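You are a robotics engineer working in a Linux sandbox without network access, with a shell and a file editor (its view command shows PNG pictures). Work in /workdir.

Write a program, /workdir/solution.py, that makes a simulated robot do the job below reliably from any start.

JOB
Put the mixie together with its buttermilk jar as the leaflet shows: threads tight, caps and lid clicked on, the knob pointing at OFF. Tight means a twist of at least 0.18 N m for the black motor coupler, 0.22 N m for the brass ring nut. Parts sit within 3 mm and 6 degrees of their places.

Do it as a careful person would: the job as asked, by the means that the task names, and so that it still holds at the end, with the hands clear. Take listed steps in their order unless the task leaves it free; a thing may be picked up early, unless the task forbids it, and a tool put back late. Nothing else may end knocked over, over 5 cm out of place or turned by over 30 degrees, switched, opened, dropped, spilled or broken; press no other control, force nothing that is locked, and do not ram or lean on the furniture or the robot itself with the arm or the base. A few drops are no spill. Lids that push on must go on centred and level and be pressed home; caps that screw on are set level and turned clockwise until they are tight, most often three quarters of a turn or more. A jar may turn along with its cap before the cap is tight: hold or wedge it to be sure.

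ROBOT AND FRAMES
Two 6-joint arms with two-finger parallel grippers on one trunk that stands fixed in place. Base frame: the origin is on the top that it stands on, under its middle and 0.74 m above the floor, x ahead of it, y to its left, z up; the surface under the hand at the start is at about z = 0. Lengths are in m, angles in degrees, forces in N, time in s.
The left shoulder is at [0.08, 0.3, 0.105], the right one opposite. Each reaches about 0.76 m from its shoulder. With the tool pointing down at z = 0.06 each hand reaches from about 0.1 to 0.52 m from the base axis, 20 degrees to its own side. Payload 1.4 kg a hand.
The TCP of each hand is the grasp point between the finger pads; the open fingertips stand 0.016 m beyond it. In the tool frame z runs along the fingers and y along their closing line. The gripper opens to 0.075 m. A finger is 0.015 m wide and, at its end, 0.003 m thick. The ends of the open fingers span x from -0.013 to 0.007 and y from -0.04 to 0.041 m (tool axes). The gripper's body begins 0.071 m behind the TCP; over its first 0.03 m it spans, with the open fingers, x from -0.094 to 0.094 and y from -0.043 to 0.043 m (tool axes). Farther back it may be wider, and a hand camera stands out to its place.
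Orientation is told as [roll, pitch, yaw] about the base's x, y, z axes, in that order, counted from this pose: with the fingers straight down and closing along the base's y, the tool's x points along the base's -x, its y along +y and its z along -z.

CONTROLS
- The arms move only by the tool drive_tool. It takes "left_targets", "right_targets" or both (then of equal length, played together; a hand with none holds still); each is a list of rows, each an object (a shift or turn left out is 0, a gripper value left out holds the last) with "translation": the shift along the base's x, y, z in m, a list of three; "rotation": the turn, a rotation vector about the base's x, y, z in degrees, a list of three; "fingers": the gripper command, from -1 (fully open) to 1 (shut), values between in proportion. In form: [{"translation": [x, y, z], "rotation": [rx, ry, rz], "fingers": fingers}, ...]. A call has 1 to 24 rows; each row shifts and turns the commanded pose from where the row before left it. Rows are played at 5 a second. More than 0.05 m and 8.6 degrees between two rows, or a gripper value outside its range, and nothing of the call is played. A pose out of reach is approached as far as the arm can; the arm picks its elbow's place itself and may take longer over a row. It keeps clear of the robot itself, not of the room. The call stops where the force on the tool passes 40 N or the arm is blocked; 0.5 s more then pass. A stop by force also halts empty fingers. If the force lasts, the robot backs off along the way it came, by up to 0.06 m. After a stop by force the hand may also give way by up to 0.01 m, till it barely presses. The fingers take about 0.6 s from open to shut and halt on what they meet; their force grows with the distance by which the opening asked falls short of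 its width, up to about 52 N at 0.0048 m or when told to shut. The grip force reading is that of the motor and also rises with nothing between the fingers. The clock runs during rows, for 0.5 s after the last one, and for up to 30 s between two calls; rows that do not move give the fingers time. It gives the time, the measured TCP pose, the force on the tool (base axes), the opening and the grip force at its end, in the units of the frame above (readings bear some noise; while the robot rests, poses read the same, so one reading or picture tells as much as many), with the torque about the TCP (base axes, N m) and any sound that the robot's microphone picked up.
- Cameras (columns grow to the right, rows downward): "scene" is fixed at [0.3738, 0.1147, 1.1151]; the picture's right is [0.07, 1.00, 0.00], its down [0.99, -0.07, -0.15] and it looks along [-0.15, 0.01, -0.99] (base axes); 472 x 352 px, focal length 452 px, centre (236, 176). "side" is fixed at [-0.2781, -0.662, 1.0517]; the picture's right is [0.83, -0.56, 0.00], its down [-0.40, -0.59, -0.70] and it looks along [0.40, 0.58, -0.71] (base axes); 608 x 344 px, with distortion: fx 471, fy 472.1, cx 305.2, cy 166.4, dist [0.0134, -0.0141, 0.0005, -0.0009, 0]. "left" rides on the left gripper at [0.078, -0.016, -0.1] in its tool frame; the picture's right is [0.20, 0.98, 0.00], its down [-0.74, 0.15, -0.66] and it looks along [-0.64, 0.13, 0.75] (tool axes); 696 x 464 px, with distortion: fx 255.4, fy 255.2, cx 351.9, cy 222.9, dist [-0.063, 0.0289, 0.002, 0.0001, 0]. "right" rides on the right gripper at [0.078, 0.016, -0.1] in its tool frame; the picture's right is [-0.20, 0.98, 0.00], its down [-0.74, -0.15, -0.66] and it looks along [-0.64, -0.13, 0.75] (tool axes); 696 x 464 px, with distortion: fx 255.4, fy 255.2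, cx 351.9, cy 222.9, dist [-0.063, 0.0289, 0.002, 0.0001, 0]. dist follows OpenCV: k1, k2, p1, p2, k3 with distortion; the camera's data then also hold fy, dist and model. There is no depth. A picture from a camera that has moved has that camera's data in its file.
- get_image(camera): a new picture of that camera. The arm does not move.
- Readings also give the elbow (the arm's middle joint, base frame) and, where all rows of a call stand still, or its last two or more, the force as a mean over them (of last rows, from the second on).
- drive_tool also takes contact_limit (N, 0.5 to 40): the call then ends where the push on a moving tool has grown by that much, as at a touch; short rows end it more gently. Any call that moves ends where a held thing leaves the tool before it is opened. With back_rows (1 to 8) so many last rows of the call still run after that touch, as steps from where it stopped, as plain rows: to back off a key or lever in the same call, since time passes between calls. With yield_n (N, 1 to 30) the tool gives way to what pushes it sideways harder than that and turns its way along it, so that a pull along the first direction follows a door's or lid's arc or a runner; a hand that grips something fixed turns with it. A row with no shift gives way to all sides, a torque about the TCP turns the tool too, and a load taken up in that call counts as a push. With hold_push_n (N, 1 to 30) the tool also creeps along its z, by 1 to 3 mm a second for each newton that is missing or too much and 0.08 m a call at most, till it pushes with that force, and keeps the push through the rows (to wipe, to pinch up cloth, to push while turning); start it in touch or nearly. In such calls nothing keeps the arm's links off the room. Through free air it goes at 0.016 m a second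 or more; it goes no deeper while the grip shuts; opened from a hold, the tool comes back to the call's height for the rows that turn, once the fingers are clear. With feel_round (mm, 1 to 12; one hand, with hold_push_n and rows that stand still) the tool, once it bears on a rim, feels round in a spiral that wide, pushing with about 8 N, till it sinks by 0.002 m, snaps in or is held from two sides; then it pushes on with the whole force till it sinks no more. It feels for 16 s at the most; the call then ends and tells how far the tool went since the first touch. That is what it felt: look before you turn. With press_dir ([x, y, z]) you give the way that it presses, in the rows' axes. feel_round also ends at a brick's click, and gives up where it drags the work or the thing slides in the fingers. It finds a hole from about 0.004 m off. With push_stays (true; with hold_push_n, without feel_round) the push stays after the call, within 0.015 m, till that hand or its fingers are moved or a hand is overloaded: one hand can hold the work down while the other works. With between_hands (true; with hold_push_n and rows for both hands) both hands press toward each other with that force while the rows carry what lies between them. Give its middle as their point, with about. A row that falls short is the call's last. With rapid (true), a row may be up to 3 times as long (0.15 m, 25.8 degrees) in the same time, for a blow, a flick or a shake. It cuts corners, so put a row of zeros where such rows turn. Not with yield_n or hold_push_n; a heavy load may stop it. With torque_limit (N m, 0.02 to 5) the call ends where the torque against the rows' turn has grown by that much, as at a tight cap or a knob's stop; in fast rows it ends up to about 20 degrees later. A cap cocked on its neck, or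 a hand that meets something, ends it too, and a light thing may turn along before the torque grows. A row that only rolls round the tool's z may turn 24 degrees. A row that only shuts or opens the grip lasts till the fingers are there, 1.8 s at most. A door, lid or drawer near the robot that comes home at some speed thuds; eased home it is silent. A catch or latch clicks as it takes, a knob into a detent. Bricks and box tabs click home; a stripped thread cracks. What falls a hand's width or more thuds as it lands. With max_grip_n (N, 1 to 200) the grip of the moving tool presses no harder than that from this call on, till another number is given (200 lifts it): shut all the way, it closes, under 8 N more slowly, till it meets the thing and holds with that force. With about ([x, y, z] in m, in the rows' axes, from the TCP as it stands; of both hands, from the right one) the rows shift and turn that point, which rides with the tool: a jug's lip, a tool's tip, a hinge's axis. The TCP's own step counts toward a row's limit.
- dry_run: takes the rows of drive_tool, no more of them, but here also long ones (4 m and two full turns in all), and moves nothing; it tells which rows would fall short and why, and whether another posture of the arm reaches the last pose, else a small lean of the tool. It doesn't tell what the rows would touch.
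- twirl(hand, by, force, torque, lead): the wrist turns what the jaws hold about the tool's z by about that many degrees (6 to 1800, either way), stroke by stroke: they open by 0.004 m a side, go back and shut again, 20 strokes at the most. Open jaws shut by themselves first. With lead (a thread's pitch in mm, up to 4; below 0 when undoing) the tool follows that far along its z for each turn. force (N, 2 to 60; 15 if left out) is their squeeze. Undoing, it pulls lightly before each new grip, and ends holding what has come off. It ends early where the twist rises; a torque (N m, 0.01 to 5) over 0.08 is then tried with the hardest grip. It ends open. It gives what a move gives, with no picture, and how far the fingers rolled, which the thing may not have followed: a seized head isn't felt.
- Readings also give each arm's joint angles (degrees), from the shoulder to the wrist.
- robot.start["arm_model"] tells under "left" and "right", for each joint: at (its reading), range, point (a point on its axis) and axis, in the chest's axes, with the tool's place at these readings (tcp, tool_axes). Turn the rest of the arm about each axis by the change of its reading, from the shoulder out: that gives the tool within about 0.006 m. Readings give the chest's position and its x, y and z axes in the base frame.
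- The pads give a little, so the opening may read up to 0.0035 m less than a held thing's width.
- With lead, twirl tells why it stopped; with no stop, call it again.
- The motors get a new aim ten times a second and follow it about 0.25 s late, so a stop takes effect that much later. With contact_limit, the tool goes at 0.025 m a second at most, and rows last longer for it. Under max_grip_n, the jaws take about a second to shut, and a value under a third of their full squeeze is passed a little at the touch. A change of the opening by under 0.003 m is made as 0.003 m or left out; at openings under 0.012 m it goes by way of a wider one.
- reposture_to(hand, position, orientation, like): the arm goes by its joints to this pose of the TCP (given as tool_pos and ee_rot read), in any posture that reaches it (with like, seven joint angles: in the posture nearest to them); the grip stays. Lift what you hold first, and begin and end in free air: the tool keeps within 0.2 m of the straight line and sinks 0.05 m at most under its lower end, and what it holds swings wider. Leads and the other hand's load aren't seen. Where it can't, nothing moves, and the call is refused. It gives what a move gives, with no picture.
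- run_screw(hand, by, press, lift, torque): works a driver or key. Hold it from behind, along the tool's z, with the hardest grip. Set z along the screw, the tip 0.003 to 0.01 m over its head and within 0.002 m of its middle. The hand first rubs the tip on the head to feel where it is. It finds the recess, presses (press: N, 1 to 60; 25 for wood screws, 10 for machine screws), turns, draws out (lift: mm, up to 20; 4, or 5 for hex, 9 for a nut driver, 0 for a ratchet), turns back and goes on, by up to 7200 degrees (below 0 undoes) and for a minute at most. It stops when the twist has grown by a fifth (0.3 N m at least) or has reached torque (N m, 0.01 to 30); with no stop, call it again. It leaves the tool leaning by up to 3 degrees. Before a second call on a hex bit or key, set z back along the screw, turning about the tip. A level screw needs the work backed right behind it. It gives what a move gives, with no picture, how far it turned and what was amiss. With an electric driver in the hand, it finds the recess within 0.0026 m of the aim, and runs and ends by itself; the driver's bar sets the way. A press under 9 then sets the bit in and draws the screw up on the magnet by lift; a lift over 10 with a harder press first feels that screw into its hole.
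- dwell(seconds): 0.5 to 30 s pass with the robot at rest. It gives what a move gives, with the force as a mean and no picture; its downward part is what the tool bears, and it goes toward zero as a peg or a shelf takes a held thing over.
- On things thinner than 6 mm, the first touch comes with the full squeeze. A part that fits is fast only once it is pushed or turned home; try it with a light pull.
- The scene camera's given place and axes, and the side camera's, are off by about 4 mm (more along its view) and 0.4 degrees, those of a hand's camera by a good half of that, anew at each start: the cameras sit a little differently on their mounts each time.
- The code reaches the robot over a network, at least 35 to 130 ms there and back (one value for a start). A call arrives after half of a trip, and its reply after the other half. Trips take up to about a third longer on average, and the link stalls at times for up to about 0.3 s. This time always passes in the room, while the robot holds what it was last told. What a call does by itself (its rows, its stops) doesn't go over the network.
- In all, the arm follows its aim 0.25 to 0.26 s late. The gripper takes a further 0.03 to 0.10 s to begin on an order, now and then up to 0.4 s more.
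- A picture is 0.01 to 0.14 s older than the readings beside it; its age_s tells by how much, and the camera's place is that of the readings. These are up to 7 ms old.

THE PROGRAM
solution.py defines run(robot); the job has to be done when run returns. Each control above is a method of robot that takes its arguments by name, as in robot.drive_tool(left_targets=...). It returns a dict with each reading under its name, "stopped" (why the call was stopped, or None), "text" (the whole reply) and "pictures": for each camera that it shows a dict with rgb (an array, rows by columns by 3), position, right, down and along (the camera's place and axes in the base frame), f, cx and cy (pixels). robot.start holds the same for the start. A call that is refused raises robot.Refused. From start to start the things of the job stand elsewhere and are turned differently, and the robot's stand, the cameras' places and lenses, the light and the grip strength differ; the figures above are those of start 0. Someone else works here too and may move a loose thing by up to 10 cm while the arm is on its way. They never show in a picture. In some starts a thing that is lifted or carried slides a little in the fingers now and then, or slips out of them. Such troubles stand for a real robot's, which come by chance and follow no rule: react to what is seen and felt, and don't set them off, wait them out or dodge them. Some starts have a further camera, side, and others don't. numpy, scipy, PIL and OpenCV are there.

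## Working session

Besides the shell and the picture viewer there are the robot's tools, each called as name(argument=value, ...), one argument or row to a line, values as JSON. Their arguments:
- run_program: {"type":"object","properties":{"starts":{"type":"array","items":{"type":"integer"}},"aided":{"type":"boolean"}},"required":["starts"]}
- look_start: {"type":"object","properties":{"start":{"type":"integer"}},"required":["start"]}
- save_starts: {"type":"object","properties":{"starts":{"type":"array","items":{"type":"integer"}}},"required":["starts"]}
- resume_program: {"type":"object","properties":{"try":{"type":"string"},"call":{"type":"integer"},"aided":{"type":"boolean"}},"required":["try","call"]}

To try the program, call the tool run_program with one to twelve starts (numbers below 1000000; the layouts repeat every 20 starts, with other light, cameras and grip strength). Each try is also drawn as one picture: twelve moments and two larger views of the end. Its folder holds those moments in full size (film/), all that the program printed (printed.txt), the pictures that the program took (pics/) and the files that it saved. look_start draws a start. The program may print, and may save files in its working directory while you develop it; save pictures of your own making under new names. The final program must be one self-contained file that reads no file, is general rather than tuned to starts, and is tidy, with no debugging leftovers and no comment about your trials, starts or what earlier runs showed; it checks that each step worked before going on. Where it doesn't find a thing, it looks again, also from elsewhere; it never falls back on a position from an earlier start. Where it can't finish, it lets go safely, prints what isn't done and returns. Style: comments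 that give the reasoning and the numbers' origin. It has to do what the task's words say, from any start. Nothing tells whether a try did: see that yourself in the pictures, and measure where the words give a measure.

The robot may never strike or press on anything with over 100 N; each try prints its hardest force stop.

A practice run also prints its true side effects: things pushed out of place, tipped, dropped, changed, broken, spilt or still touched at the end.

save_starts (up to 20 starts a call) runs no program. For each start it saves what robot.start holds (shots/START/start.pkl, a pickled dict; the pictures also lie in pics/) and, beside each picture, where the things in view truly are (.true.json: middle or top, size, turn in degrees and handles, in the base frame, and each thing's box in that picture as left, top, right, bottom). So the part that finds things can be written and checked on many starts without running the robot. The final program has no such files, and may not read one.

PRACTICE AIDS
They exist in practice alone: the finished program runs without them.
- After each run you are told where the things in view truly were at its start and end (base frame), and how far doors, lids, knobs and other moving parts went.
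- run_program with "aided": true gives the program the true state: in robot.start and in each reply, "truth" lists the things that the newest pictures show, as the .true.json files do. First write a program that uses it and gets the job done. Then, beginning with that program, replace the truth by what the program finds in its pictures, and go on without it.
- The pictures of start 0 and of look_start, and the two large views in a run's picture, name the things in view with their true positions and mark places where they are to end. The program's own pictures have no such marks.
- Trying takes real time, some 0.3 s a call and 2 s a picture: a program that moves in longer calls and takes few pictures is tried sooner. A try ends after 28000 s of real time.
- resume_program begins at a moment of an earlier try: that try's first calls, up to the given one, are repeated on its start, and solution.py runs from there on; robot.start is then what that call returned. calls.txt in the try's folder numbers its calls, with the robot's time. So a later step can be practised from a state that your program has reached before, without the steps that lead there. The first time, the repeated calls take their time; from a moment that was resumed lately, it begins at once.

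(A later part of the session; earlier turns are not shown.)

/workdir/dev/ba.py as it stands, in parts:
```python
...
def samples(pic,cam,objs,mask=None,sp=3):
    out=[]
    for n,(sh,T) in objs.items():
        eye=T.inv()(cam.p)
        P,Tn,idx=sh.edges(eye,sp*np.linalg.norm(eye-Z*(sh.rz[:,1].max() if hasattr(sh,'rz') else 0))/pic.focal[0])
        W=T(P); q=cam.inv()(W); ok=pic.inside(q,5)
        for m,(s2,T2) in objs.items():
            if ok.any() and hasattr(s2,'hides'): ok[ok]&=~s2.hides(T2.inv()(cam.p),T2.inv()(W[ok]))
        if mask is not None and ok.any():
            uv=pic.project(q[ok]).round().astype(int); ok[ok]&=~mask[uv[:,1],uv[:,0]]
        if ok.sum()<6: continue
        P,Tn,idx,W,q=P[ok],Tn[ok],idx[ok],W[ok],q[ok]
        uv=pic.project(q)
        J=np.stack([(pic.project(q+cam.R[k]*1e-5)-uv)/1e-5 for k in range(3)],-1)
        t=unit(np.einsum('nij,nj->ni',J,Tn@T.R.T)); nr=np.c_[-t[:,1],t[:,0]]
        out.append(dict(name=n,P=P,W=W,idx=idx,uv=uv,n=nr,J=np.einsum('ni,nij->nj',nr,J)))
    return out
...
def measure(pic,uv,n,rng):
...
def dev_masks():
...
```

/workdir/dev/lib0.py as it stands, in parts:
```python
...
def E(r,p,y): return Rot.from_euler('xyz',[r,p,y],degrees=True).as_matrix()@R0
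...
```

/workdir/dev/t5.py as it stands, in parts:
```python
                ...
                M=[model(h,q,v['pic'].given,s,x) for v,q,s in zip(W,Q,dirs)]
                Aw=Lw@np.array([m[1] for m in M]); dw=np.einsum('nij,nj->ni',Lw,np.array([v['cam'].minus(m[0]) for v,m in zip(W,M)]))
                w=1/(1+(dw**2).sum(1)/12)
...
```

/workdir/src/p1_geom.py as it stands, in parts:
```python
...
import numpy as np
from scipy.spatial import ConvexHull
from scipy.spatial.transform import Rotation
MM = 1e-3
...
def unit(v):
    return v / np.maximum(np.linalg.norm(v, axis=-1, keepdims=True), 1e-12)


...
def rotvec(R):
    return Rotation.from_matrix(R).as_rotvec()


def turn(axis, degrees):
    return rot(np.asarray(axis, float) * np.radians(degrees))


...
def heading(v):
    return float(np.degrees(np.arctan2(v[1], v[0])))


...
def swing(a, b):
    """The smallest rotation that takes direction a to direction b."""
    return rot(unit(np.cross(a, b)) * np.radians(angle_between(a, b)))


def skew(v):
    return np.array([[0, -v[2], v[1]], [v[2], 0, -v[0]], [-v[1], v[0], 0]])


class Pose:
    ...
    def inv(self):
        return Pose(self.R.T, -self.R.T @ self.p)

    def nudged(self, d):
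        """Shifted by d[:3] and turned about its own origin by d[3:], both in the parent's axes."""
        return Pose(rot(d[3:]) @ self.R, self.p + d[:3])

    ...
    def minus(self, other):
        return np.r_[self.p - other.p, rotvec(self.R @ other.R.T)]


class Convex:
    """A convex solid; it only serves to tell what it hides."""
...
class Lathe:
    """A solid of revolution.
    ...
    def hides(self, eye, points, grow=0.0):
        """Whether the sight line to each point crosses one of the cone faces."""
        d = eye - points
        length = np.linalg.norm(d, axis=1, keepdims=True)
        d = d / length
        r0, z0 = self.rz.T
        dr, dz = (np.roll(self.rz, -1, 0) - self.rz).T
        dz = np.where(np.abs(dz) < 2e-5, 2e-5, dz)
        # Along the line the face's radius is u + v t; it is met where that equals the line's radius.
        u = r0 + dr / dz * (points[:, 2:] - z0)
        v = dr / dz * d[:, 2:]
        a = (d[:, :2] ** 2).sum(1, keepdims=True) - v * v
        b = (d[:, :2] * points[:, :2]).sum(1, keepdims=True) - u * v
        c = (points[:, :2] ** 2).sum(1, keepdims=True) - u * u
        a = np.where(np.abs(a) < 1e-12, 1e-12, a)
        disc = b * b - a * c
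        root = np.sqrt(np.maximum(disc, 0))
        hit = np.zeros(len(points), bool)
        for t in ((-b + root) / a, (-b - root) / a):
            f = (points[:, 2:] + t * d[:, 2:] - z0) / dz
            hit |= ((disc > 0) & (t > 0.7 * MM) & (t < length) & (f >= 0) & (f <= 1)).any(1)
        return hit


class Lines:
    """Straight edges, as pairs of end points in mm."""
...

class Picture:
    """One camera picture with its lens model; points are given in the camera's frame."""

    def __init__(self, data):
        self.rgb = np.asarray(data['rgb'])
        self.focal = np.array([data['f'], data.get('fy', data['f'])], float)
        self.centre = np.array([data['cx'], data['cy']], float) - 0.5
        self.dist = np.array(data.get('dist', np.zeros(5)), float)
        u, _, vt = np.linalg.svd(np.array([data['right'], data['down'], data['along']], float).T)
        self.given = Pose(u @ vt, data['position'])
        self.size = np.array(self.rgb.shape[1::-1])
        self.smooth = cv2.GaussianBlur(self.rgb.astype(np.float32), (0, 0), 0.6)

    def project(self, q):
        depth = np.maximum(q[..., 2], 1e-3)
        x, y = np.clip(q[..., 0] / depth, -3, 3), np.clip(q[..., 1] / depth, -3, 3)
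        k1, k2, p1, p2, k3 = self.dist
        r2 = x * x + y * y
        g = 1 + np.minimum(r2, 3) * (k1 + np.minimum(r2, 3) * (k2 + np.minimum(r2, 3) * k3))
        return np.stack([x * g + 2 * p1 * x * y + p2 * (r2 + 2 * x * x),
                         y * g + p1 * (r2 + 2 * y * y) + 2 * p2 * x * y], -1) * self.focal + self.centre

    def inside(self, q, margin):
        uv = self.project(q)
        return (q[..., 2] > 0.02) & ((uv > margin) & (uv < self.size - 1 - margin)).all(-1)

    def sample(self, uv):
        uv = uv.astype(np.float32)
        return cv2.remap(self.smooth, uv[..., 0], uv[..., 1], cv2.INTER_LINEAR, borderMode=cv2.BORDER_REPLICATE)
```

View /workdir/pics/t.png

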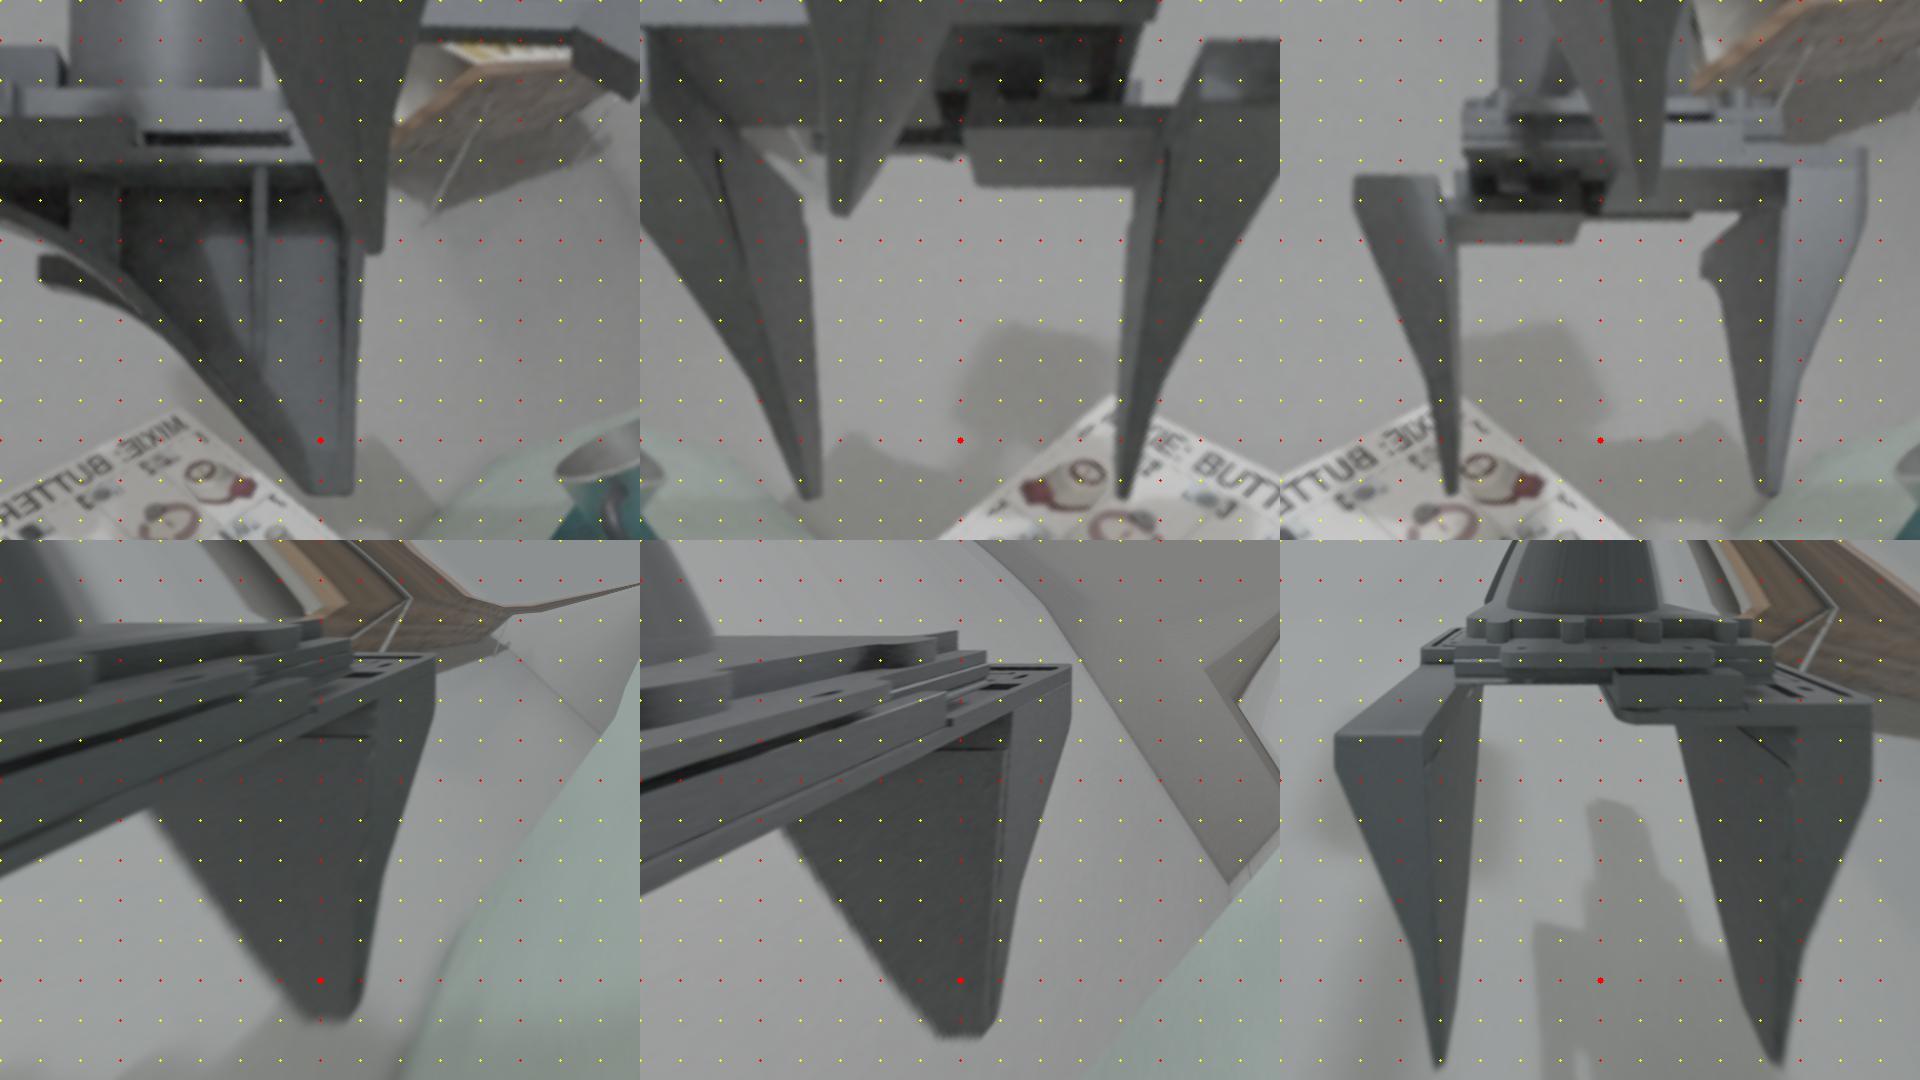

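```bash
cd /workdir/dev
cat > t7.py <<'EOF'
from t5 import *
from lib0 import E
items=[];groups={}
def add(key,h,r,p):
    pic=Picture(p);T=Pose(E(*r[h+'_ee_rot']),r[h+'_tool_pos']);items.append((groups.setdefault((key,h),len(groups)),h,r[h+'_finger_gap'],pic,T.inv()@pic.given))
for st in (0,9,11):
    for h,r,p in pickle.load(open(f'../runs/005_start{st}/log2.pkl','rb'))[5:13]: add(st,h,r,p)
for st in range(20):
    r=pickle.load(open(f'../shots/{st}/start.pkl','rb'))
    for h in('left','right'): add(st,h,r,r['pictures'][h])
M={h:Pose(Rotation.from_matrix([i[4].R for i in items if i[1]==h]).mean().as_matrix(),np.median([i[4].p for i in items if i[1]==h],0)) for h in('left','right')}
for h in M: print(h,(M[h].p*1e3).tolist(),rotvec(M[h].R).round(5).tolist())
Ln=np.array([[[-7,0,11],[-38,0,-30]],[[-3,0,14.5],[5,0,14.5]],[[8,3,9],[10,7,-12]],[[10,9,-19],[12,20,-50]]],float)*MM;L0=Ln.copy()
G=len(groups);xm=np.zeros((G,6))
for it,rng in enumerate((10,8,6,6,4,4,3,3,2,2,2)):
    As=[];ds=[];ws=[]
    for g,h,gap,pic,_ in items:
        cam=M[h].nudged(xm[g])
        for s in(1,-1):
            S=samples(pic,cam,{'f':(Lines(Ln*[1,s,1]/MM),Pose(None,[0,s*gap/2,0]))})[0]
            d,w=measure(pic,S['uv'],S['n'],rng);A=np.zeros((len(d),G*6+Ln.size));J=S['J']
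            A[:,g*6:g*6+6]=np.c_[-J,-np.cross(S['W']-cam.p,J)];k=S['idx'].astype(int);f=S['idx']-k
            for e,ff in((0,1-f),(1,f)):
                for c in range(3): A[np.arange(len(d)),G*6+k*6+e*3+c]=J[:,c]*ff*(s if c==1 else 1)
            As.append(A);ds.append(d);ws.append(w)
    A=np.vstack(As);d=np.hstack(ds);w=np.hstack(ws);x=np.zeros(A.shape[1])
    sl=np.full(Ln.shape,.003 if it>1 else 1e-6);sl[1,:,1]=1e-6
    pr=np.r_[np.tile([.0007]*3+[.0015]*3,G),sl.ravel()]**-2.;x0=np.r_[xm.ravel(),(Ln-L0).ravel()]
    for _ in range(4):
        ww=w/(1+((d-A@x)/(rng*.3))**2);x=np.linalg.solve(A.T@(A*ww[:,None])+np.diag(pr),A.T@(ww*d)-pr*x0)
    xm+=x[:G*6].reshape(-1,6);Ln+=x[G*6:].reshape(Ln.shape)
print(((abs(d-A@x)<.5)*w).mean(),np.median(abs(d-A@x)));print((Ln*1e3).round(1).tolist());print(xm.mean(0)*1e3,xm.std(0)*1e3)
for (k,h),g in list(groups.items())[:6]: print(k,h,M[h].R.T@xm[g,:3]*1e3,np.degrees(xm[g,3:]))
for ax in ((.307,.109),(.363,.092),(.317,0.)):
    az=heading(np.array(ax)-[.06,.3])
    for z,leans in ((.113,(0,6,12)),(.168,(12,16,20)),(.245,(25,30,35))):
        for L in leans:
            ok=[]
            for yaw in range(-120,121,10):
                R=E(0,-L,az+yaw);q,e=kin.ik('left',np.r_[ax,z]-R@[0,0,.0145],R)
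                if e<.1 and q[4]<86.5: ok.append(yaw)
            print(ax,z,L,(min(ok),max(ok),len(ok)) if ok else None,end='; ')
        print()
EOF
python3 t7.py
```

```text
left [78.38176241307868, -16.15899315611488, -100.73664098906177] [-0.60013, -0.48746, 1.3037]
right [78.26193963921227, 16.189709987193822, -100.22450539826983] [-0.5153, -0.63194, 1.68973]
0.8713373 0.12956681046196472
[[[-7.5, -0.4, 11.4], [-42.1, 1.7, -26.1]], [[-3.0, 0.0, 15.0], [5.0, 0.0, 14.9]], [[6.5, 3.8, 9.1], [6.5, 7.5, -11.9]], [[6.7, 10.1, -18.5], [6.6, 22.9, -48.7]]]
[ 0.02 -0.05 -0.01 -0.18  0.    0.13] [1.71 1.04 1.82 0.92 0.56 0.67]
0 left [ 0.41 -1.45  1.97] [ 0.05  0.11 -0.02]
0 right [ 0.07 -0.54 -0.41] [0.02 0.02 0.06]
9 left [-0.39  0.83  2.88] [0.05 0.   0.03]
9 right [ 1.12 -0.15  3.41] [-0.12 -0.02 -0.04]
11 left [-0.69 -2.03  4.45] [0.02 0.02 0.  ]
11 right [-0.96  0.65 -0.67] [-0.11 -0.03  0.07]
(0.307, 0.109) 0.113 0 (-120, 120, 25); (0.307, 0.109) 0.113 6 (-120, 120, 25); (0.307, 0.109) 0.113 12 (-110, 110, 23); 
(0.307, 0.109) 0.168 12 (-70, 70, 15); (0.307, 0.109) 0.168 16 (-70, 70, 15); (0.307, 0.109) 0.168 20 (-70, 70, 15); 
(0.307, 0.109) 0.245 25 (-30, 30, 7); (0.307, 0.109) 0.245 30 (-40, 40, 9); (0.307, 0.109) 0.245 35 (-50, 50, 11); 
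(0.363, 0.092) 0.113 0 (-120, 120, 25); (0.363, 0.092) 0.113 6 (-120, 120, 25); (0.363, 0.092) 0.113 12 (-110, 110, 23); 
(0.363, 0.092) 0.168 12 (-50, 50, 11); (0.363, 0.092) 0.168 16 (-60, 60, 13); (0.363, 0.092) 0.168 20 (-60, 60, 13); 
(0.363, 0.092) 0.245 25 (-20, 20, 5); (0.363, 0.092) 0.245 30 (-40, 40, 9); (0.363, 0.092) 0.245 35 (-40, 40, 9); 
(0.317, 0.0) 0.113 0 (-120, 120, 12); (0.317, 0.0) 0.113 6 (-120, 120, 25); (0.317, 0.0) 0.113 12 (-100, 90, 20); 
(0.317, 0.0) 0.168 12 (-20, 20, 5); (0.317, 0.0) 0.168 16 (-50, 50, 11); (0.317, 0.0) 0.168 20 (-60, 60, 13); 
(0.317, 0.0) 0.245 25 None; (0.317, 0.0) 0.245 30 (-30, 30, 7); (0.317, 0.0) 0.245 35 (-40, 40, 9); 
```

```bash
cd /workdir/dev
cat > t8.py <<'EOF'
from ba import *
V,objs=pickle.load(open('c9.pkl','rb'))
def ortho(v,T,u,w,o,half):
    pic=v['pic'];pic.smooth=pic.rgb.astype('f4');k=150/half
    a,b=np.meshgrid(np.arange(-150,150)/k,np.arange(-150,150)/k)
    P=T((a[...,None]*u+b[...,None]*w+o)*MM)
    im=(255*(pic.sample(pic.project(v['cam'].inv()(P)))[:,:,::-1]/255)**.55).astype('u1').copy()
    for i in range(-60,61,10):
        for m in range(-60,61,10): cv2.circle(im,(int(150+i*k),int(150+m*k)),3 if i==0 and m==0 else 1,(0,255,255),-1)
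    return im
def best(T,o,d,n):
    P=T(np.array(o)*MM);sc=[]
    for v in V:
        q=v['cam'].inv()(P);uv=v['pic'].project(q)
        ok=v['pic'].inside(q,25) and not dev_masks()[v['h']][int(uv[1]),int(uv[0])]
        sc.append(ok*max(0,unit(v['cam'].p-P)@(T.R@unit(np.array(d))))**3/np.linalg.norm(q))
    return [V[i] for i in np.argsort(sc)[::-1][:n]]
ims=[]
for n,o,d,u,w,half,k in (('motor',[-110,0,50],[0,0,1],X,Y,50,2),('motor',[-110,0,50],[-.3,1,.7],X,Y,50,1),('motor',[-110,0,50],[-.3,-1,.7],X,Y,50,1),('motor',[-110,0,50],[0,1,.3],X,-Z,50,1),
   ('motor',[0,0,113.8],[0,0,1],X,Y,62,1),('motor',[0,0,110],[-.8,.6,.3],unit(np.array([.6,.8,0])),-Z,15,1),('motor',[0,0,60],[0,1,.1],X,-Z,90,1),
   ('foot',[-25,-43.3,5],[-.5,-.87,.3],np.array([.866,-.5,0]),-Z,20,1),('foot',[50,0,5],[1,0,.3],Y,-Z,20,1),
   ('jar',[0,-80,40],[-1,0,0],Y,-Z,40,2),('jar',[0,-80,55],[0,-.2,1],X,Y,40,1),('knob',[0,0,18],[0,0,1],X,Y,20,1),('lid',[0,0,17],[-1,0,.2],Y,-Z,30,1)):
    T=objs[n][1]
    for v in best(T,o,d,k): ims.append(ortho(v,T,u,w,np.array(o),half));print(n,(T.inv()(v['cam'].p)*1e3).round(),end=';')
cv2.imwrite('../pics/t.png',np.vstack([np.hstack(ims[i*5:i*5+5]) for i in range(3)]))
EOF
python3 t8.py
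```

```text
motor [-180.   -6.  198.];motor [-179.   -7.  236.];motor [-74. 352. 212.];motor [ -64. -307.  245.];motor [-74. 352. 212.];motor [-77.  -1. 263.];motor [-80.  36. 187.];motor [-74. 352. 212.];foot [ -62. -191.  148.];foot [ 159. -206.  209.];jar [-220. -131.  197.];jar [-221.  -79.  209.];jar [ -58. -150.  271.];knob [-10. -31. 209.];lid [-94. -27. 123.];
```

View /workdir/pics/t.png

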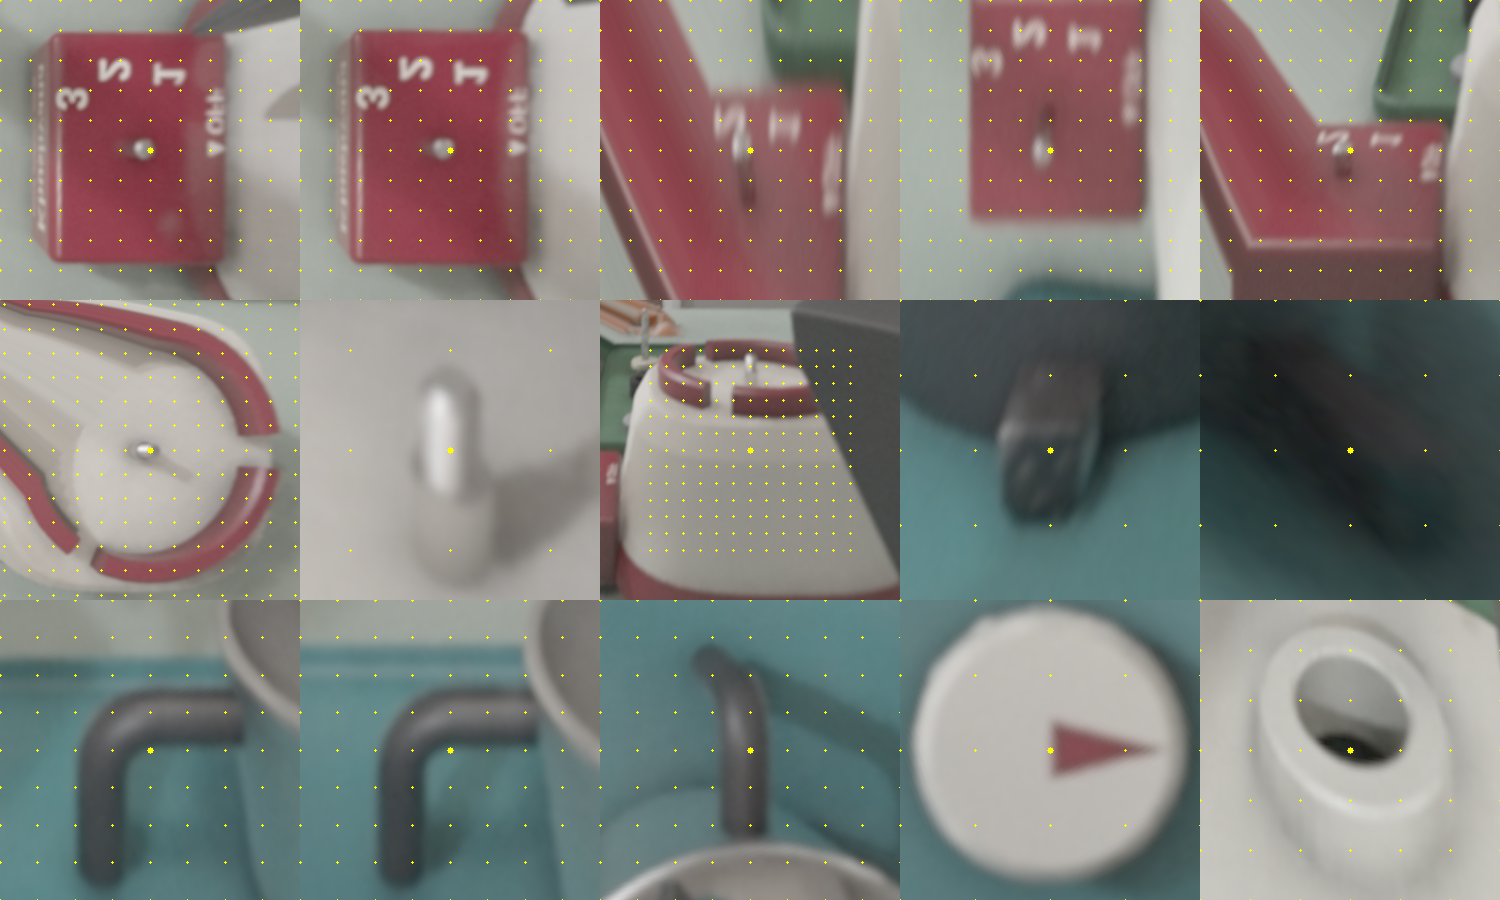

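```bash
cd /workdir; df -h . | tail -1; cat > src/p2_parts.py <<'EOF'


# ---------------------------------------------------------------- the parts
# All sizes are in mm, measured from hand-camera pictures. A part's frame lies on its axis, at its
# lowest point; with all frames turned alike the mixie looks as in the leaflet.

def ring_of(radius, height, count=12, phase=0.0):
    a = np.radians(phase + np.arange(count) * 360.0 / count)
    return np.c_[radius * np.cos(a), radius * np.sin(a), np.full(count, height)]


def box(x, y, z):
    return Convex(np.array([[a, b, c] for a in x for b in y for c in z]) * MM)


def thrice(pairs):
    return np.vstack([np.array(pairs, float) @ turn(Z, a).T for a in (0, 120, 240)])


def rod(radius, a, b):
    a, b = np.array(a, float), np.array(b, float)
    length = np.linalg.norm(b - a)
    shape = Lathe([(0, 0, '-'), (radius, 0, '-s'), (radius, length, '-'), (0, length, '-')])
    return shape, Pose(swing(Z, b - a), a * MM)


def rounded_square(half, corner, height):
    return np.vstack([ring_of(corner, height, 16) + [x, y, 0]
                      for x in (half - corner, corner - half) for y in (half - corner, corner - half)])


KNOB_X = -112.0
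PANEL_Z = 41.0
SHAPES = {
    'motor': [
        Lathe([(0, 90, '-'), (55.8, 90, '-'), (55.8, 100, 'cs'), (55.8, 111.8, 'o'), (54.1, 113.8, 'o'),
               (47.9, 113.8, 'o'), (46.5, 111, 'o'), (46.5, 100, 'c'), (4, 100, '-'), (4, 108, '-'),
               (3, 108, '-'), (3, 117, '-'), (0, 117, '-')]),
        Lines(thrice([[(48, s * 6.1, 113.8), (53.5, s * 6.8, 113.8)] for s in (1, -1)])),
        Lines([[(-139, s * 40, PANEL_Z), (-84, s * 40, PANEL_Z)] for s in (1, -1)]),
        box((-141.5, -79), (-39.5, 39.5), (8, PANEL_Z - 0.5)),
        Convex(np.vstack([rounded_square(82, 50, 6), rounded_square(82, 50, 26),
                          rounded_square(71, 46, 88), rounded_square(63, 42, 99.3)]) * MM),
        (Lathe([(0, 0, '-'), (3, 0, '-s'), (3, 10, 'o'), (2, 11, 'o'), (0, 11, '-')]),
         Pose(None, np.array([KNOB_X, 0, PANEL_Z]) * MM))],
    'shield': [Lathe([(4.2, 0, '-'), (18.9, 0, 'os'), (18.9, 8, 'c'), (4.2, 8, 'c')])],
    'coupler': [Lathe([(3.1, 0, '-'), (16, 0, 'os'), (16, 19, 'c'), (11.5, 19, '-'), (10.6, 17.6, 'c'),
                       (10.6, 10.5, '-'), (3.1, 10.5, '-')])],
    'spindle': [Lathe([(0, 0, '-'), (9.5, 0, 'os'), (9.5, 9.4, '-'), (16, 9.4, 'os'), (16, 15, 'c'),
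                       (4, 15, '-s'), (4, 68, '-'), (3, 68, '-s'), (3, 75, 'o'), (2, 76, 'o'), (0, 76, '-')])],
    'foot': [
        Lathe([(42, 0, '-'), (45.5, 0, 'os'), (45.5, 38.6, '-'), (49.9, 38.6, 'os'), (49.9, 47, 'c'),
               (45.9, 47, 'c'), (45.9, 43, '-'), (14.2, 43, '-s'), (14.2, 63.5, 'o'), (12, 65, '-'),
               (9.1, 65, 'c'), (4.2, 65, 'c'), (4.2, 40, '-'), (42, 40, '-')]),
        Lines(thrice([[(47.5, s * 5, 11), (54.5, s * 5, 11)] for s in (1, -1)]))],
    'seal': [Lathe([(14.6, 0, '-'), (25.9, 0, 'os'), (25.9, 5, 'c'), (14.6, 5, 'c')])],
    'jar': [
        Lathe([(15.2, 0, 'o'), (49, 0, 'os'), (59, 64.7, '-'), (60, 65.8, 'o'), (58.5, 68, 'o'),
               (56.4, 67.1, 'c'), (45, 4.3, '-'), (15.2, 4.3, 'o')]),
        rod(6, (0, -62, 49), (0, -82, 49)), rod(6, (0, -95, 12), (0, -95, 36))],
    'nut': [Lathe([(14.3, 0, 'o'), (21.8, 0, 'os'), (21.8, 10.5, 'o'), (21.3, 11, 'o'), (14.3, 11, 'c')])],
    'spacer': [Lathe([(4.5, 0, '-'), (10, 0, 'os'), (10, 6.8, 'c'), (9, 8, 'o'), (4.5, 8, 'o')])],
    'whipper': [Lathe([(4.1, 0, '-'), (27, 2.2, 'o'), (27, 3, 'o'), (8.8, 3.1, '-s'), (8.8, 11.2, 'o'),
                       (8.3, 12, 'o'), (4.1, 12, 'c')])],
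    'cap': [Lathe([(0, 0, '-'), (10.8, 0, 'os'), (10.8, 12, 'os'), (9.4, 17, 'c'), (0, 17, '-')])],
    'lid': [Lathe([(50, 0, '-'), (55, 0, '-'), (55, 6.3, '-'), (62, 6.3, 'os'), (62, 10.3, 'o'),
                   (16.5, 15, '-s'), (16.5, 26.5, 'o'), (15.5, 27, '-'), (10.6, 27, 'c'), (10.6, 12, '-')])],
    'stopper': [Lathe([(0, 0, '-'), (9, 0, 'os'), (9, 7.5, '-'), (15.9, 7.5, 'os'), (15.9, 17.9, 'os'),
                       (13.2, 21, 'c'), (0, 21, '-')])],
    'knob': [Lathe([(0, 0, '-'), (18, 0, 'os'), (18, 14.7, 'os'), (15.6, 18, 'o'), (0, 18, '-')]),
             Lines([[(1.5, s * 3.5, 18.1), (12, s * 0.8, 18.1)] for s in (1, -1)])],
}

# A finger in its own frame: tool axes, with the pad at y = 0 and the back toward +y. It is a beak:
# nearly straight on the camera's side, with a wing that sweeps out toward -x.
FINGER_EDGES = np.array([[(-7.5, -0.4, 11.4), (-42.1, 1.7, -26.1)], [(-3, 0, 15), (5, 0, 14.9)],
                         [(6.5, 3.8, 9.1), (6.5, 7.5, -11.9)], [(6.7, 10.1, -18.5), (6.6, 22.9, -48.7)]])
FINGER_SECTIONS = [(15, -4.5, 6, 2.7), (-15, -32, 7, 8.2), (-48, -65, 8, 22.6), (-72, -94, 8, 23)]  # z, x, x, y
TIP = np.array([0.7, 0, 15.0]) * MM  # the middle between the fingertips, in the tool frame


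def finger_shapes(side):
    slices = [np.array([(x, side * y, z) for x in (back, front) for y in (0, thick)]) * MM
              for z, back, front, thick in FINGER_SECTIONS]
    return [Lines(FINGER_EDGES * [1, side, 1])] + [Convex(np.vstack(s)) for s in zip(slices, slices[1:])]


def hand_shapes(camera_y):
    return [box((-94, 6), (-44, 44), (-92, -62)), box((-76, -12), (-32, 32), (-200, -90)),
            box((80, 100), (camera_y - 13, camera_y + 13), (-122, -103))]
EOF
cat > src/p3_belief.py <<'EOF'


# ---------------------------------------------------------------- what is where
# One Kalman filter holds the arms' errors, the camera mounts and the poses of all parts. Every
# picture corrects it by the edges of the known shapes, so the arms are calibrated as they work.

def spread(shift_mm, turn_degrees):
    """Six standard deviations; each argument is one number or three."""
    return np.r_[np.broadcast_to(shift_mm, 3) * MM, np.radians(np.broadcast_to(turn_degrees, 3))]


def lever(axes, origin, point):
    """How `point` moves and turns when a frame at `origin` is nudged along and about `axes`."""
    return np.block([[axes, -skew(point - origin) @ axes], [np.zeros((3, 3)), axes]])


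class Body:
    """A frame with shapes that rides on its parent, or on the table if it has none."""

    def __init__(self, belief, name, shapes, parent, local, sd):
        self.belief, self.name, self.parent, self.local = belief, name, parent, local
        self.shapes = [s if isinstance(s, tuple) else (s, Pose()) for s in shapes]
        self.index = belief.add(self, sd)

    def base(self):
        return self.parent.pose() if self.parent else Pose()

    def pose(self):
        return self.base() @ self.local

    def jacobian(self, point):
        J = self.parent.jacobian(point) if self.parent else np.zeros((6, len(self.belief.P)))
        J[:, self.index] = lever(self.base().R, self.pose().p, point)
        return J

    def correct(self, d):
        self.local = self.local.nudged(d)

    def attach(self, parent):
        """Change the parent; the pose and all that is known about it stay."""
        pose = self.pose()
        before = self.jacobian(pose.p)
        self.parent = parent
        self.local = self.base().inv() @ pose
        after = self.jacobian(pose.p)
        own = after[:, self.index].copy()
        after[:, self.index] = 0
        F = np.eye(len(self.belief.P))
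        F[self.index] = np.linalg.solve(own, before - after)
        self.belief.P = F @ self.belief.P @ F.T

    def loosen(self, sd):
        """The body may have moved by this much (parent's axes)."""
        self.belief.P[self.index, self.index] += np.diag(sd ** 2)

    def reset(self, parent, local, sd):
        self.parent, self.local = parent, local
        self.belief.P[self.index] = 0
        self.belief.P[:, self.index] = 0
        self.loosen(sd)

    def expect(self, local, sd):
        """Take in that the body rests at this local pose, to within sd."""
        H = np.eye(len(self.belief.P))[self.index]
        self.belief.update(H, local.minus(self.local), np.diag(sd ** 2))

    def hides(self, eye, points, grow):
        hidden = np.zeros(len(points), bool)
        pose = self.pose()
        for shape, offset in self.shapes:
            if not isinstance(shape, Lines):
                back = (pose @ offset).inv()
                hidden |= shape.hides(back(eye), back(points), grow)
        return hidden


class Outline:
    """The visible edge points of one body in one picture."""

    def __init__(self, body, picture, points, tangents):
        camera = picture.camera.pose()
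        self.body, self.picture, self.points = body, picture, points
        q = camera.inv()(points)
        self.uv = picture.project(q)
        per_metre = np.stack([(picture.project(q + 1e-5 * axis) - self.uv) / 1e-5 for axis in camera.R], -1)
        along = unit(np.einsum('nij,nj->ni', per_metre, tangents))
        self.normal = np.c_[-along[:, 1], along[:, 0]]
        middle = points.mean(0)
        # Pixel motion for a nudge of the body against the camera, and that nudge for each state.
        self.flow = np.concatenate([per_metre, np.cross((points - middle)[:, None], per_metre)], -1)
        self.G = body.jacobian(middle) - picture.camera.jacobian(middle)
        # Blur and small errors of the shapes shift a whole outline, most of all in depth.
        sight = middle - camera.p
        pixel = np.linalg.norm(sight) / picture.focal[0]
        size = np.sqrt(((points - middle) ** 2).sum(1).mean())
        self.floor = np.diag(np.r_[[0.15 * pixel] * 3, [0.3 * pixel / size] * 3] ** 2)
        self.floor[:3, :3] += np.outer(sight, sight) * (0.25 * pixel / size) ** 2

    def measure(self, reach):
        """Distance in pixels from each point to the nearest clear edge, and that edge's weight."""
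        s = np.arange(-reach - 1, reach + 1.01, 0.5)
        across = self.uv[:, None] + s[:, None] * self.normal[:, None]
        along = (self.normal[:, ::-1] * [1, -1])[:, None]
        colour = sum(self.picture.sample(across + k * along) for k in (-1, 0, 1)) / 3
        slope = np.linalg.norm((colour[:, 2:] - colour[:, :-2]) @ OPPONENT, axis=-1)
        contrast = (slope / (colour[:, 1:-1].mean(-1) + 20))[:, 1:-1]
        peak = (slope[:, 1:-1] >= slope[:, 2:]) & (slope[:, 1:-1] > slope[:, :-2])
        strength = peak * contrast ** 2 / (contrast ** 2 + 0.06 ** 2)
        k = (strength * np.exp(-0.5 * (s[2:-2] / (0.6 * reach)) ** 2)).argmax(1)
        i = np.arange(len(k))
        a, b, c = slope[i, k], slope[i, k + 1], slope[i, k + 2]
        weight = strength[i, k]
        return np.where(weight > 0, s[k + 2] + 0.25 * (a - c) / np.minimum(a - 2 * b + c, -1e-6), 0), weight

    def agreement(self):
        distance, weight = self.measure(2)
        return float(np.mean(weight * (np.abs(distance) < 1)))

    def score(self, nudges):
        """Mean edge strength under the outline for each of many nudges."""
        maps = self.picture.edge_maps()
        pick = slice(None, None, 1 + len(self.uv) // 90)
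        uv = np.rint(self.uv[pick] + np.einsum('nij,kj->kni', self.flow[pick], nudges)).astype(int)
        uv = np.clip(uv, 0, self.picture.size - 1)
        way = np.rint(np.arctan2(self.normal[pick, 1], self.normal[pick, 0]) / np.pi * len(maps)).astype(int)
        return maps[way % len(maps), uv[..., 1], uv[..., 0]].mean(1)


class Belief:
    def __init__(self):
        self.P = np.zeros((0, 0))
        self.frames = []
        self.random = np.random.default_rng(0)

    def add(self, frame, sd):
        n = len(self.P)
        self.P = block_diag(self.P, np.diag(np.asarray(sd) ** 2))
        self.frames.append(frame)
        return slice(n, len(self.P))

    def correct(self, d):
        for frame in self.frames:
            frame.correct(d[frame.index])

    def update(self, H, residual, noise):
        K = np.linalg.solve(H @ self.P @ H.T + noise, H @ self.P).T
        self.correct(K @ residual)
        self.shrink(K, H)

    def shrink(self, K, H):
        P = self.P - K @ (H @ self.P)
        self.P = (P + P.T) / 2

    def outlines(self, picture, bodies, solids):
        camera = picture.camera.pose()
        rows = []
        for k, body in enumerate(bodies):
            pose = body.pose()
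            for shape, offset in body.shapes:
                frame = pose @ offset
                eye = frame.inv()(camera.p)
                if not isinstance(shape, Convex):
                    points, tangents, _ = shape.edges(eye, 2.5 * np.linalg.norm(eye) / picture.focal[0])
                    rows.append(np.c_[frame(points), tangents @ frame.R.T, np.full(len(points), k)])
        rows = np.vstack(rows)
        rows = rows[picture.inside(camera.inv()(rows[:, :3]), 5)]
        for solid in solids:
            # Keep 1.5 mm away from the outline of another body, whose own edge would mislead.
            own = rows[:, 6] == (bodies.index(solid) if solid in bodies else -1)
            hidden = solid.hides(camera.p, rows[:, :3], 1.5 * MM)
            hidden[own] = solid.name != 'finger' and solid.hides(camera.p, rows[own, :3], 0.0)
            rows = rows[~hidden]
        groups = [(body, rows[rows[:, 6] == k]) for k, body in enumerate(bodies)]
        return [Outline(body, picture, r[:, :3], r[:, 3:6]) for body, r in groups if len(r) >= 10]

    def search(self, outlines):
        """Sample the present uncertainty for the state that lays the outlines on edges."""
        G = np.vstack([o.G for o in outlines])
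        pixels = block_diag(*[np.linalg.qr(o.flow.reshape(-1, 6) / np.sqrt(len(o.uv)), mode='r') for o in outlines])
        values, vectors = np.linalg.eigh(pixels @ G @ self.P @ G.T @ pixels.T)
        wide = values > 1.0
        if not wide.any():
            return np.zeros(len(self.P))
        modes = self.P @ G.T @ pixels.T @ vectors[:, wide] / np.sqrt(values[wide])
        nudges = (G @ modes).reshape(len(outlines), 6, -1)
        best = np.zeros((1, wide.sum()))
        cov = np.eye(wide.sum())
        for count in (2500, 1000, 600, 400, 400, 400) if values.max() > 9 else (400, 300, 200):
            tries = best[self.random.integers(len(best), size=count)]
            tries = np.vstack([best, tries + self.random.normal(size=tries.shape) @ np.linalg.cholesky(cov).T])
            score = sum(np.sqrt(len(o.uv)) * o.score(tries @ n.T) for o, n in zip(outlines, nudges))
            order = np.argsort(0.04 * (tries ** 2).sum(1) - score)
            best = tries[order[:6]]
            cov = 0.4 * np.atleast_2d(np.cov(tries[order[:25]].T)) + np.diag(0.2 / values[wide])
        return modes @ best[0]

    def fit(self, pictures, bodies, solids):
        """Correct the state by these pictures; tells how well each body's outline agrees (0 to 1)."""
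        def outlines(skip=()):
            return [o for p in pictures for o in self.outlines(p, bodies + p.fingers, solids)
                    if (o.body, o.picture) not in skip]

        seen = outlines()
        if not seen:
            return {}
        moved = self.search(seen)
        self.correct(moved)
        agreement, poor = {}, []
        for reach in (4, 2.5, 2):
            seen = outlines(poor)
            if reach == 2:
                agreement = {(o.body, o.picture): (o.agreement(), len(o.uv)) for o in seen}
                poor = [key for key, (a, _) in agreement.items() if a < 0.3]
                seen = [o for o in seen if (o.body, o.picture) not in poor]
            if not seen:
                self.correct(-moved)
                return {}
            edges = [(np.einsum('ni,nij->nj', o.normal, o.flow),) + o.measure(reach) for o in seen]
            step = np.zeros(len(self.P))
            for _ in range(3):
                H, z, noise = [], [], []
                for o, (A, distance, weight) in zip(seen, edges):
                    w = np.sqrt(weight / (1 + ((distance - A @ (o.G @ step)) / (0.3 * reach)) ** 2))
                    Q, S = np.linalg.qr(A * w[:, None])
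                    H.append(S @ o.G)
                    z.append(Q.T @ (w * distance))
                    noise.append(0.8 * np.eye(6) + S @ o.floor @ S.T)
                H = np.vstack(H)
                K = np.linalg.solve(H @ self.P @ H.T + block_diag(*noise), H @ self.P).T
                step = K @ (np.hstack(z) + H @ moved) - moved
            self.correct(step)
            moved = moved + step
        self.shrink(K, H)
        result = {}
        for (body, _), pair in agreement.items():
            result.setdefault(body.name, []).append(pair)
        return {name: float(np.average([a for a, _ in v], weights=[n for _, n in v])) for name, v in result.items()}
EOF
python3 - <<'EOF'
s=open('/workdir/src/p1_geom.py').read()
s=s.replace("from scipy.spatial import ConvexHull","from scipy.linalg import block_diag\nfrom scipy.spatial import ConvexHull")
s=s.replace("class Picture:",'''# Brightness and two colour differences: in these a change of colour counts for more than a shadow.
OPPONENT = np.array([[1 / 3, 1 / 3, 1 / 3], [1, -1, 0], [0.5, 0.5, -1]], np.float32).T


class Picture:''')
s=s.replace("    def __init__(self, data):\n        self.rgb","    def __init__(self, data, camera=None, fingers=()):\n        self.camera, self.fingers, self.maps = camera, list(fingers), None\n        self.rgb")
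s+='''
    def edge_maps(self):
        """Edge strength (0 to 1) across each of eight directions, blurred to widen the catch."""
        if self.maps is None:
            colour = self.smooth @ OPPONENT
            gx, gy = (cv2.Sobel(colour, -1, *d, scale=1 / 8) / (colour[..., :1] + 20) for d in ((1, 0), (0, 1)))
            xx, xy, yy = (np.einsum('ijk,ijk->ij', a, b) for a, b in ((gx, gx), (gx, gy), (gy, gy)))
            maps = []
            for a in np.arange(8, dtype=np.float32) * np.float32(np.pi / 4):
                g = np.maximum(0.25 * (xx + yy) + 0.75 * ((xx - yy) * np.cos(a) + 2 * xy * np.sin(a)), 0)
                maps.append(cv2.GaussianBlur(g / (g + 0.08 ** 2), (0, 0), 1.0))
            self.maps = np.array(maps)
        return self.maps
'''
s=s.replace('''        d = eye - points
        length = np.linalg.norm(d, axis=1, keepdims=True)
        d = d / length
        r0, z0''','''        hidden = np.zeros(len(points), bool)
        middle = Z * (self.rz[:, 1].min() + self.rz[:, 1].max()) / 2
        d = unit(eye - points)
        near = np.linalg.norm(np.cross(d, eye - middle), axis=1) < np.hypot(*(self.rz - [0, middle[2]]).T).max()
        points, d = points[near], d[near]
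        length = np.linalg.norm(eye - points, axis=1, keepdims=True)
        r0, z0''').replace("        hit = np.zeros(len(points), bool)\n","").replace("hit |= ((","hidden[near] |= ((").replace("return hit","return hidden")
open('/workdir/src/p1_geom.py','w').write(s)
EOF
```

```text
/dev/vda        252G  2.4G   79G   3% /
```

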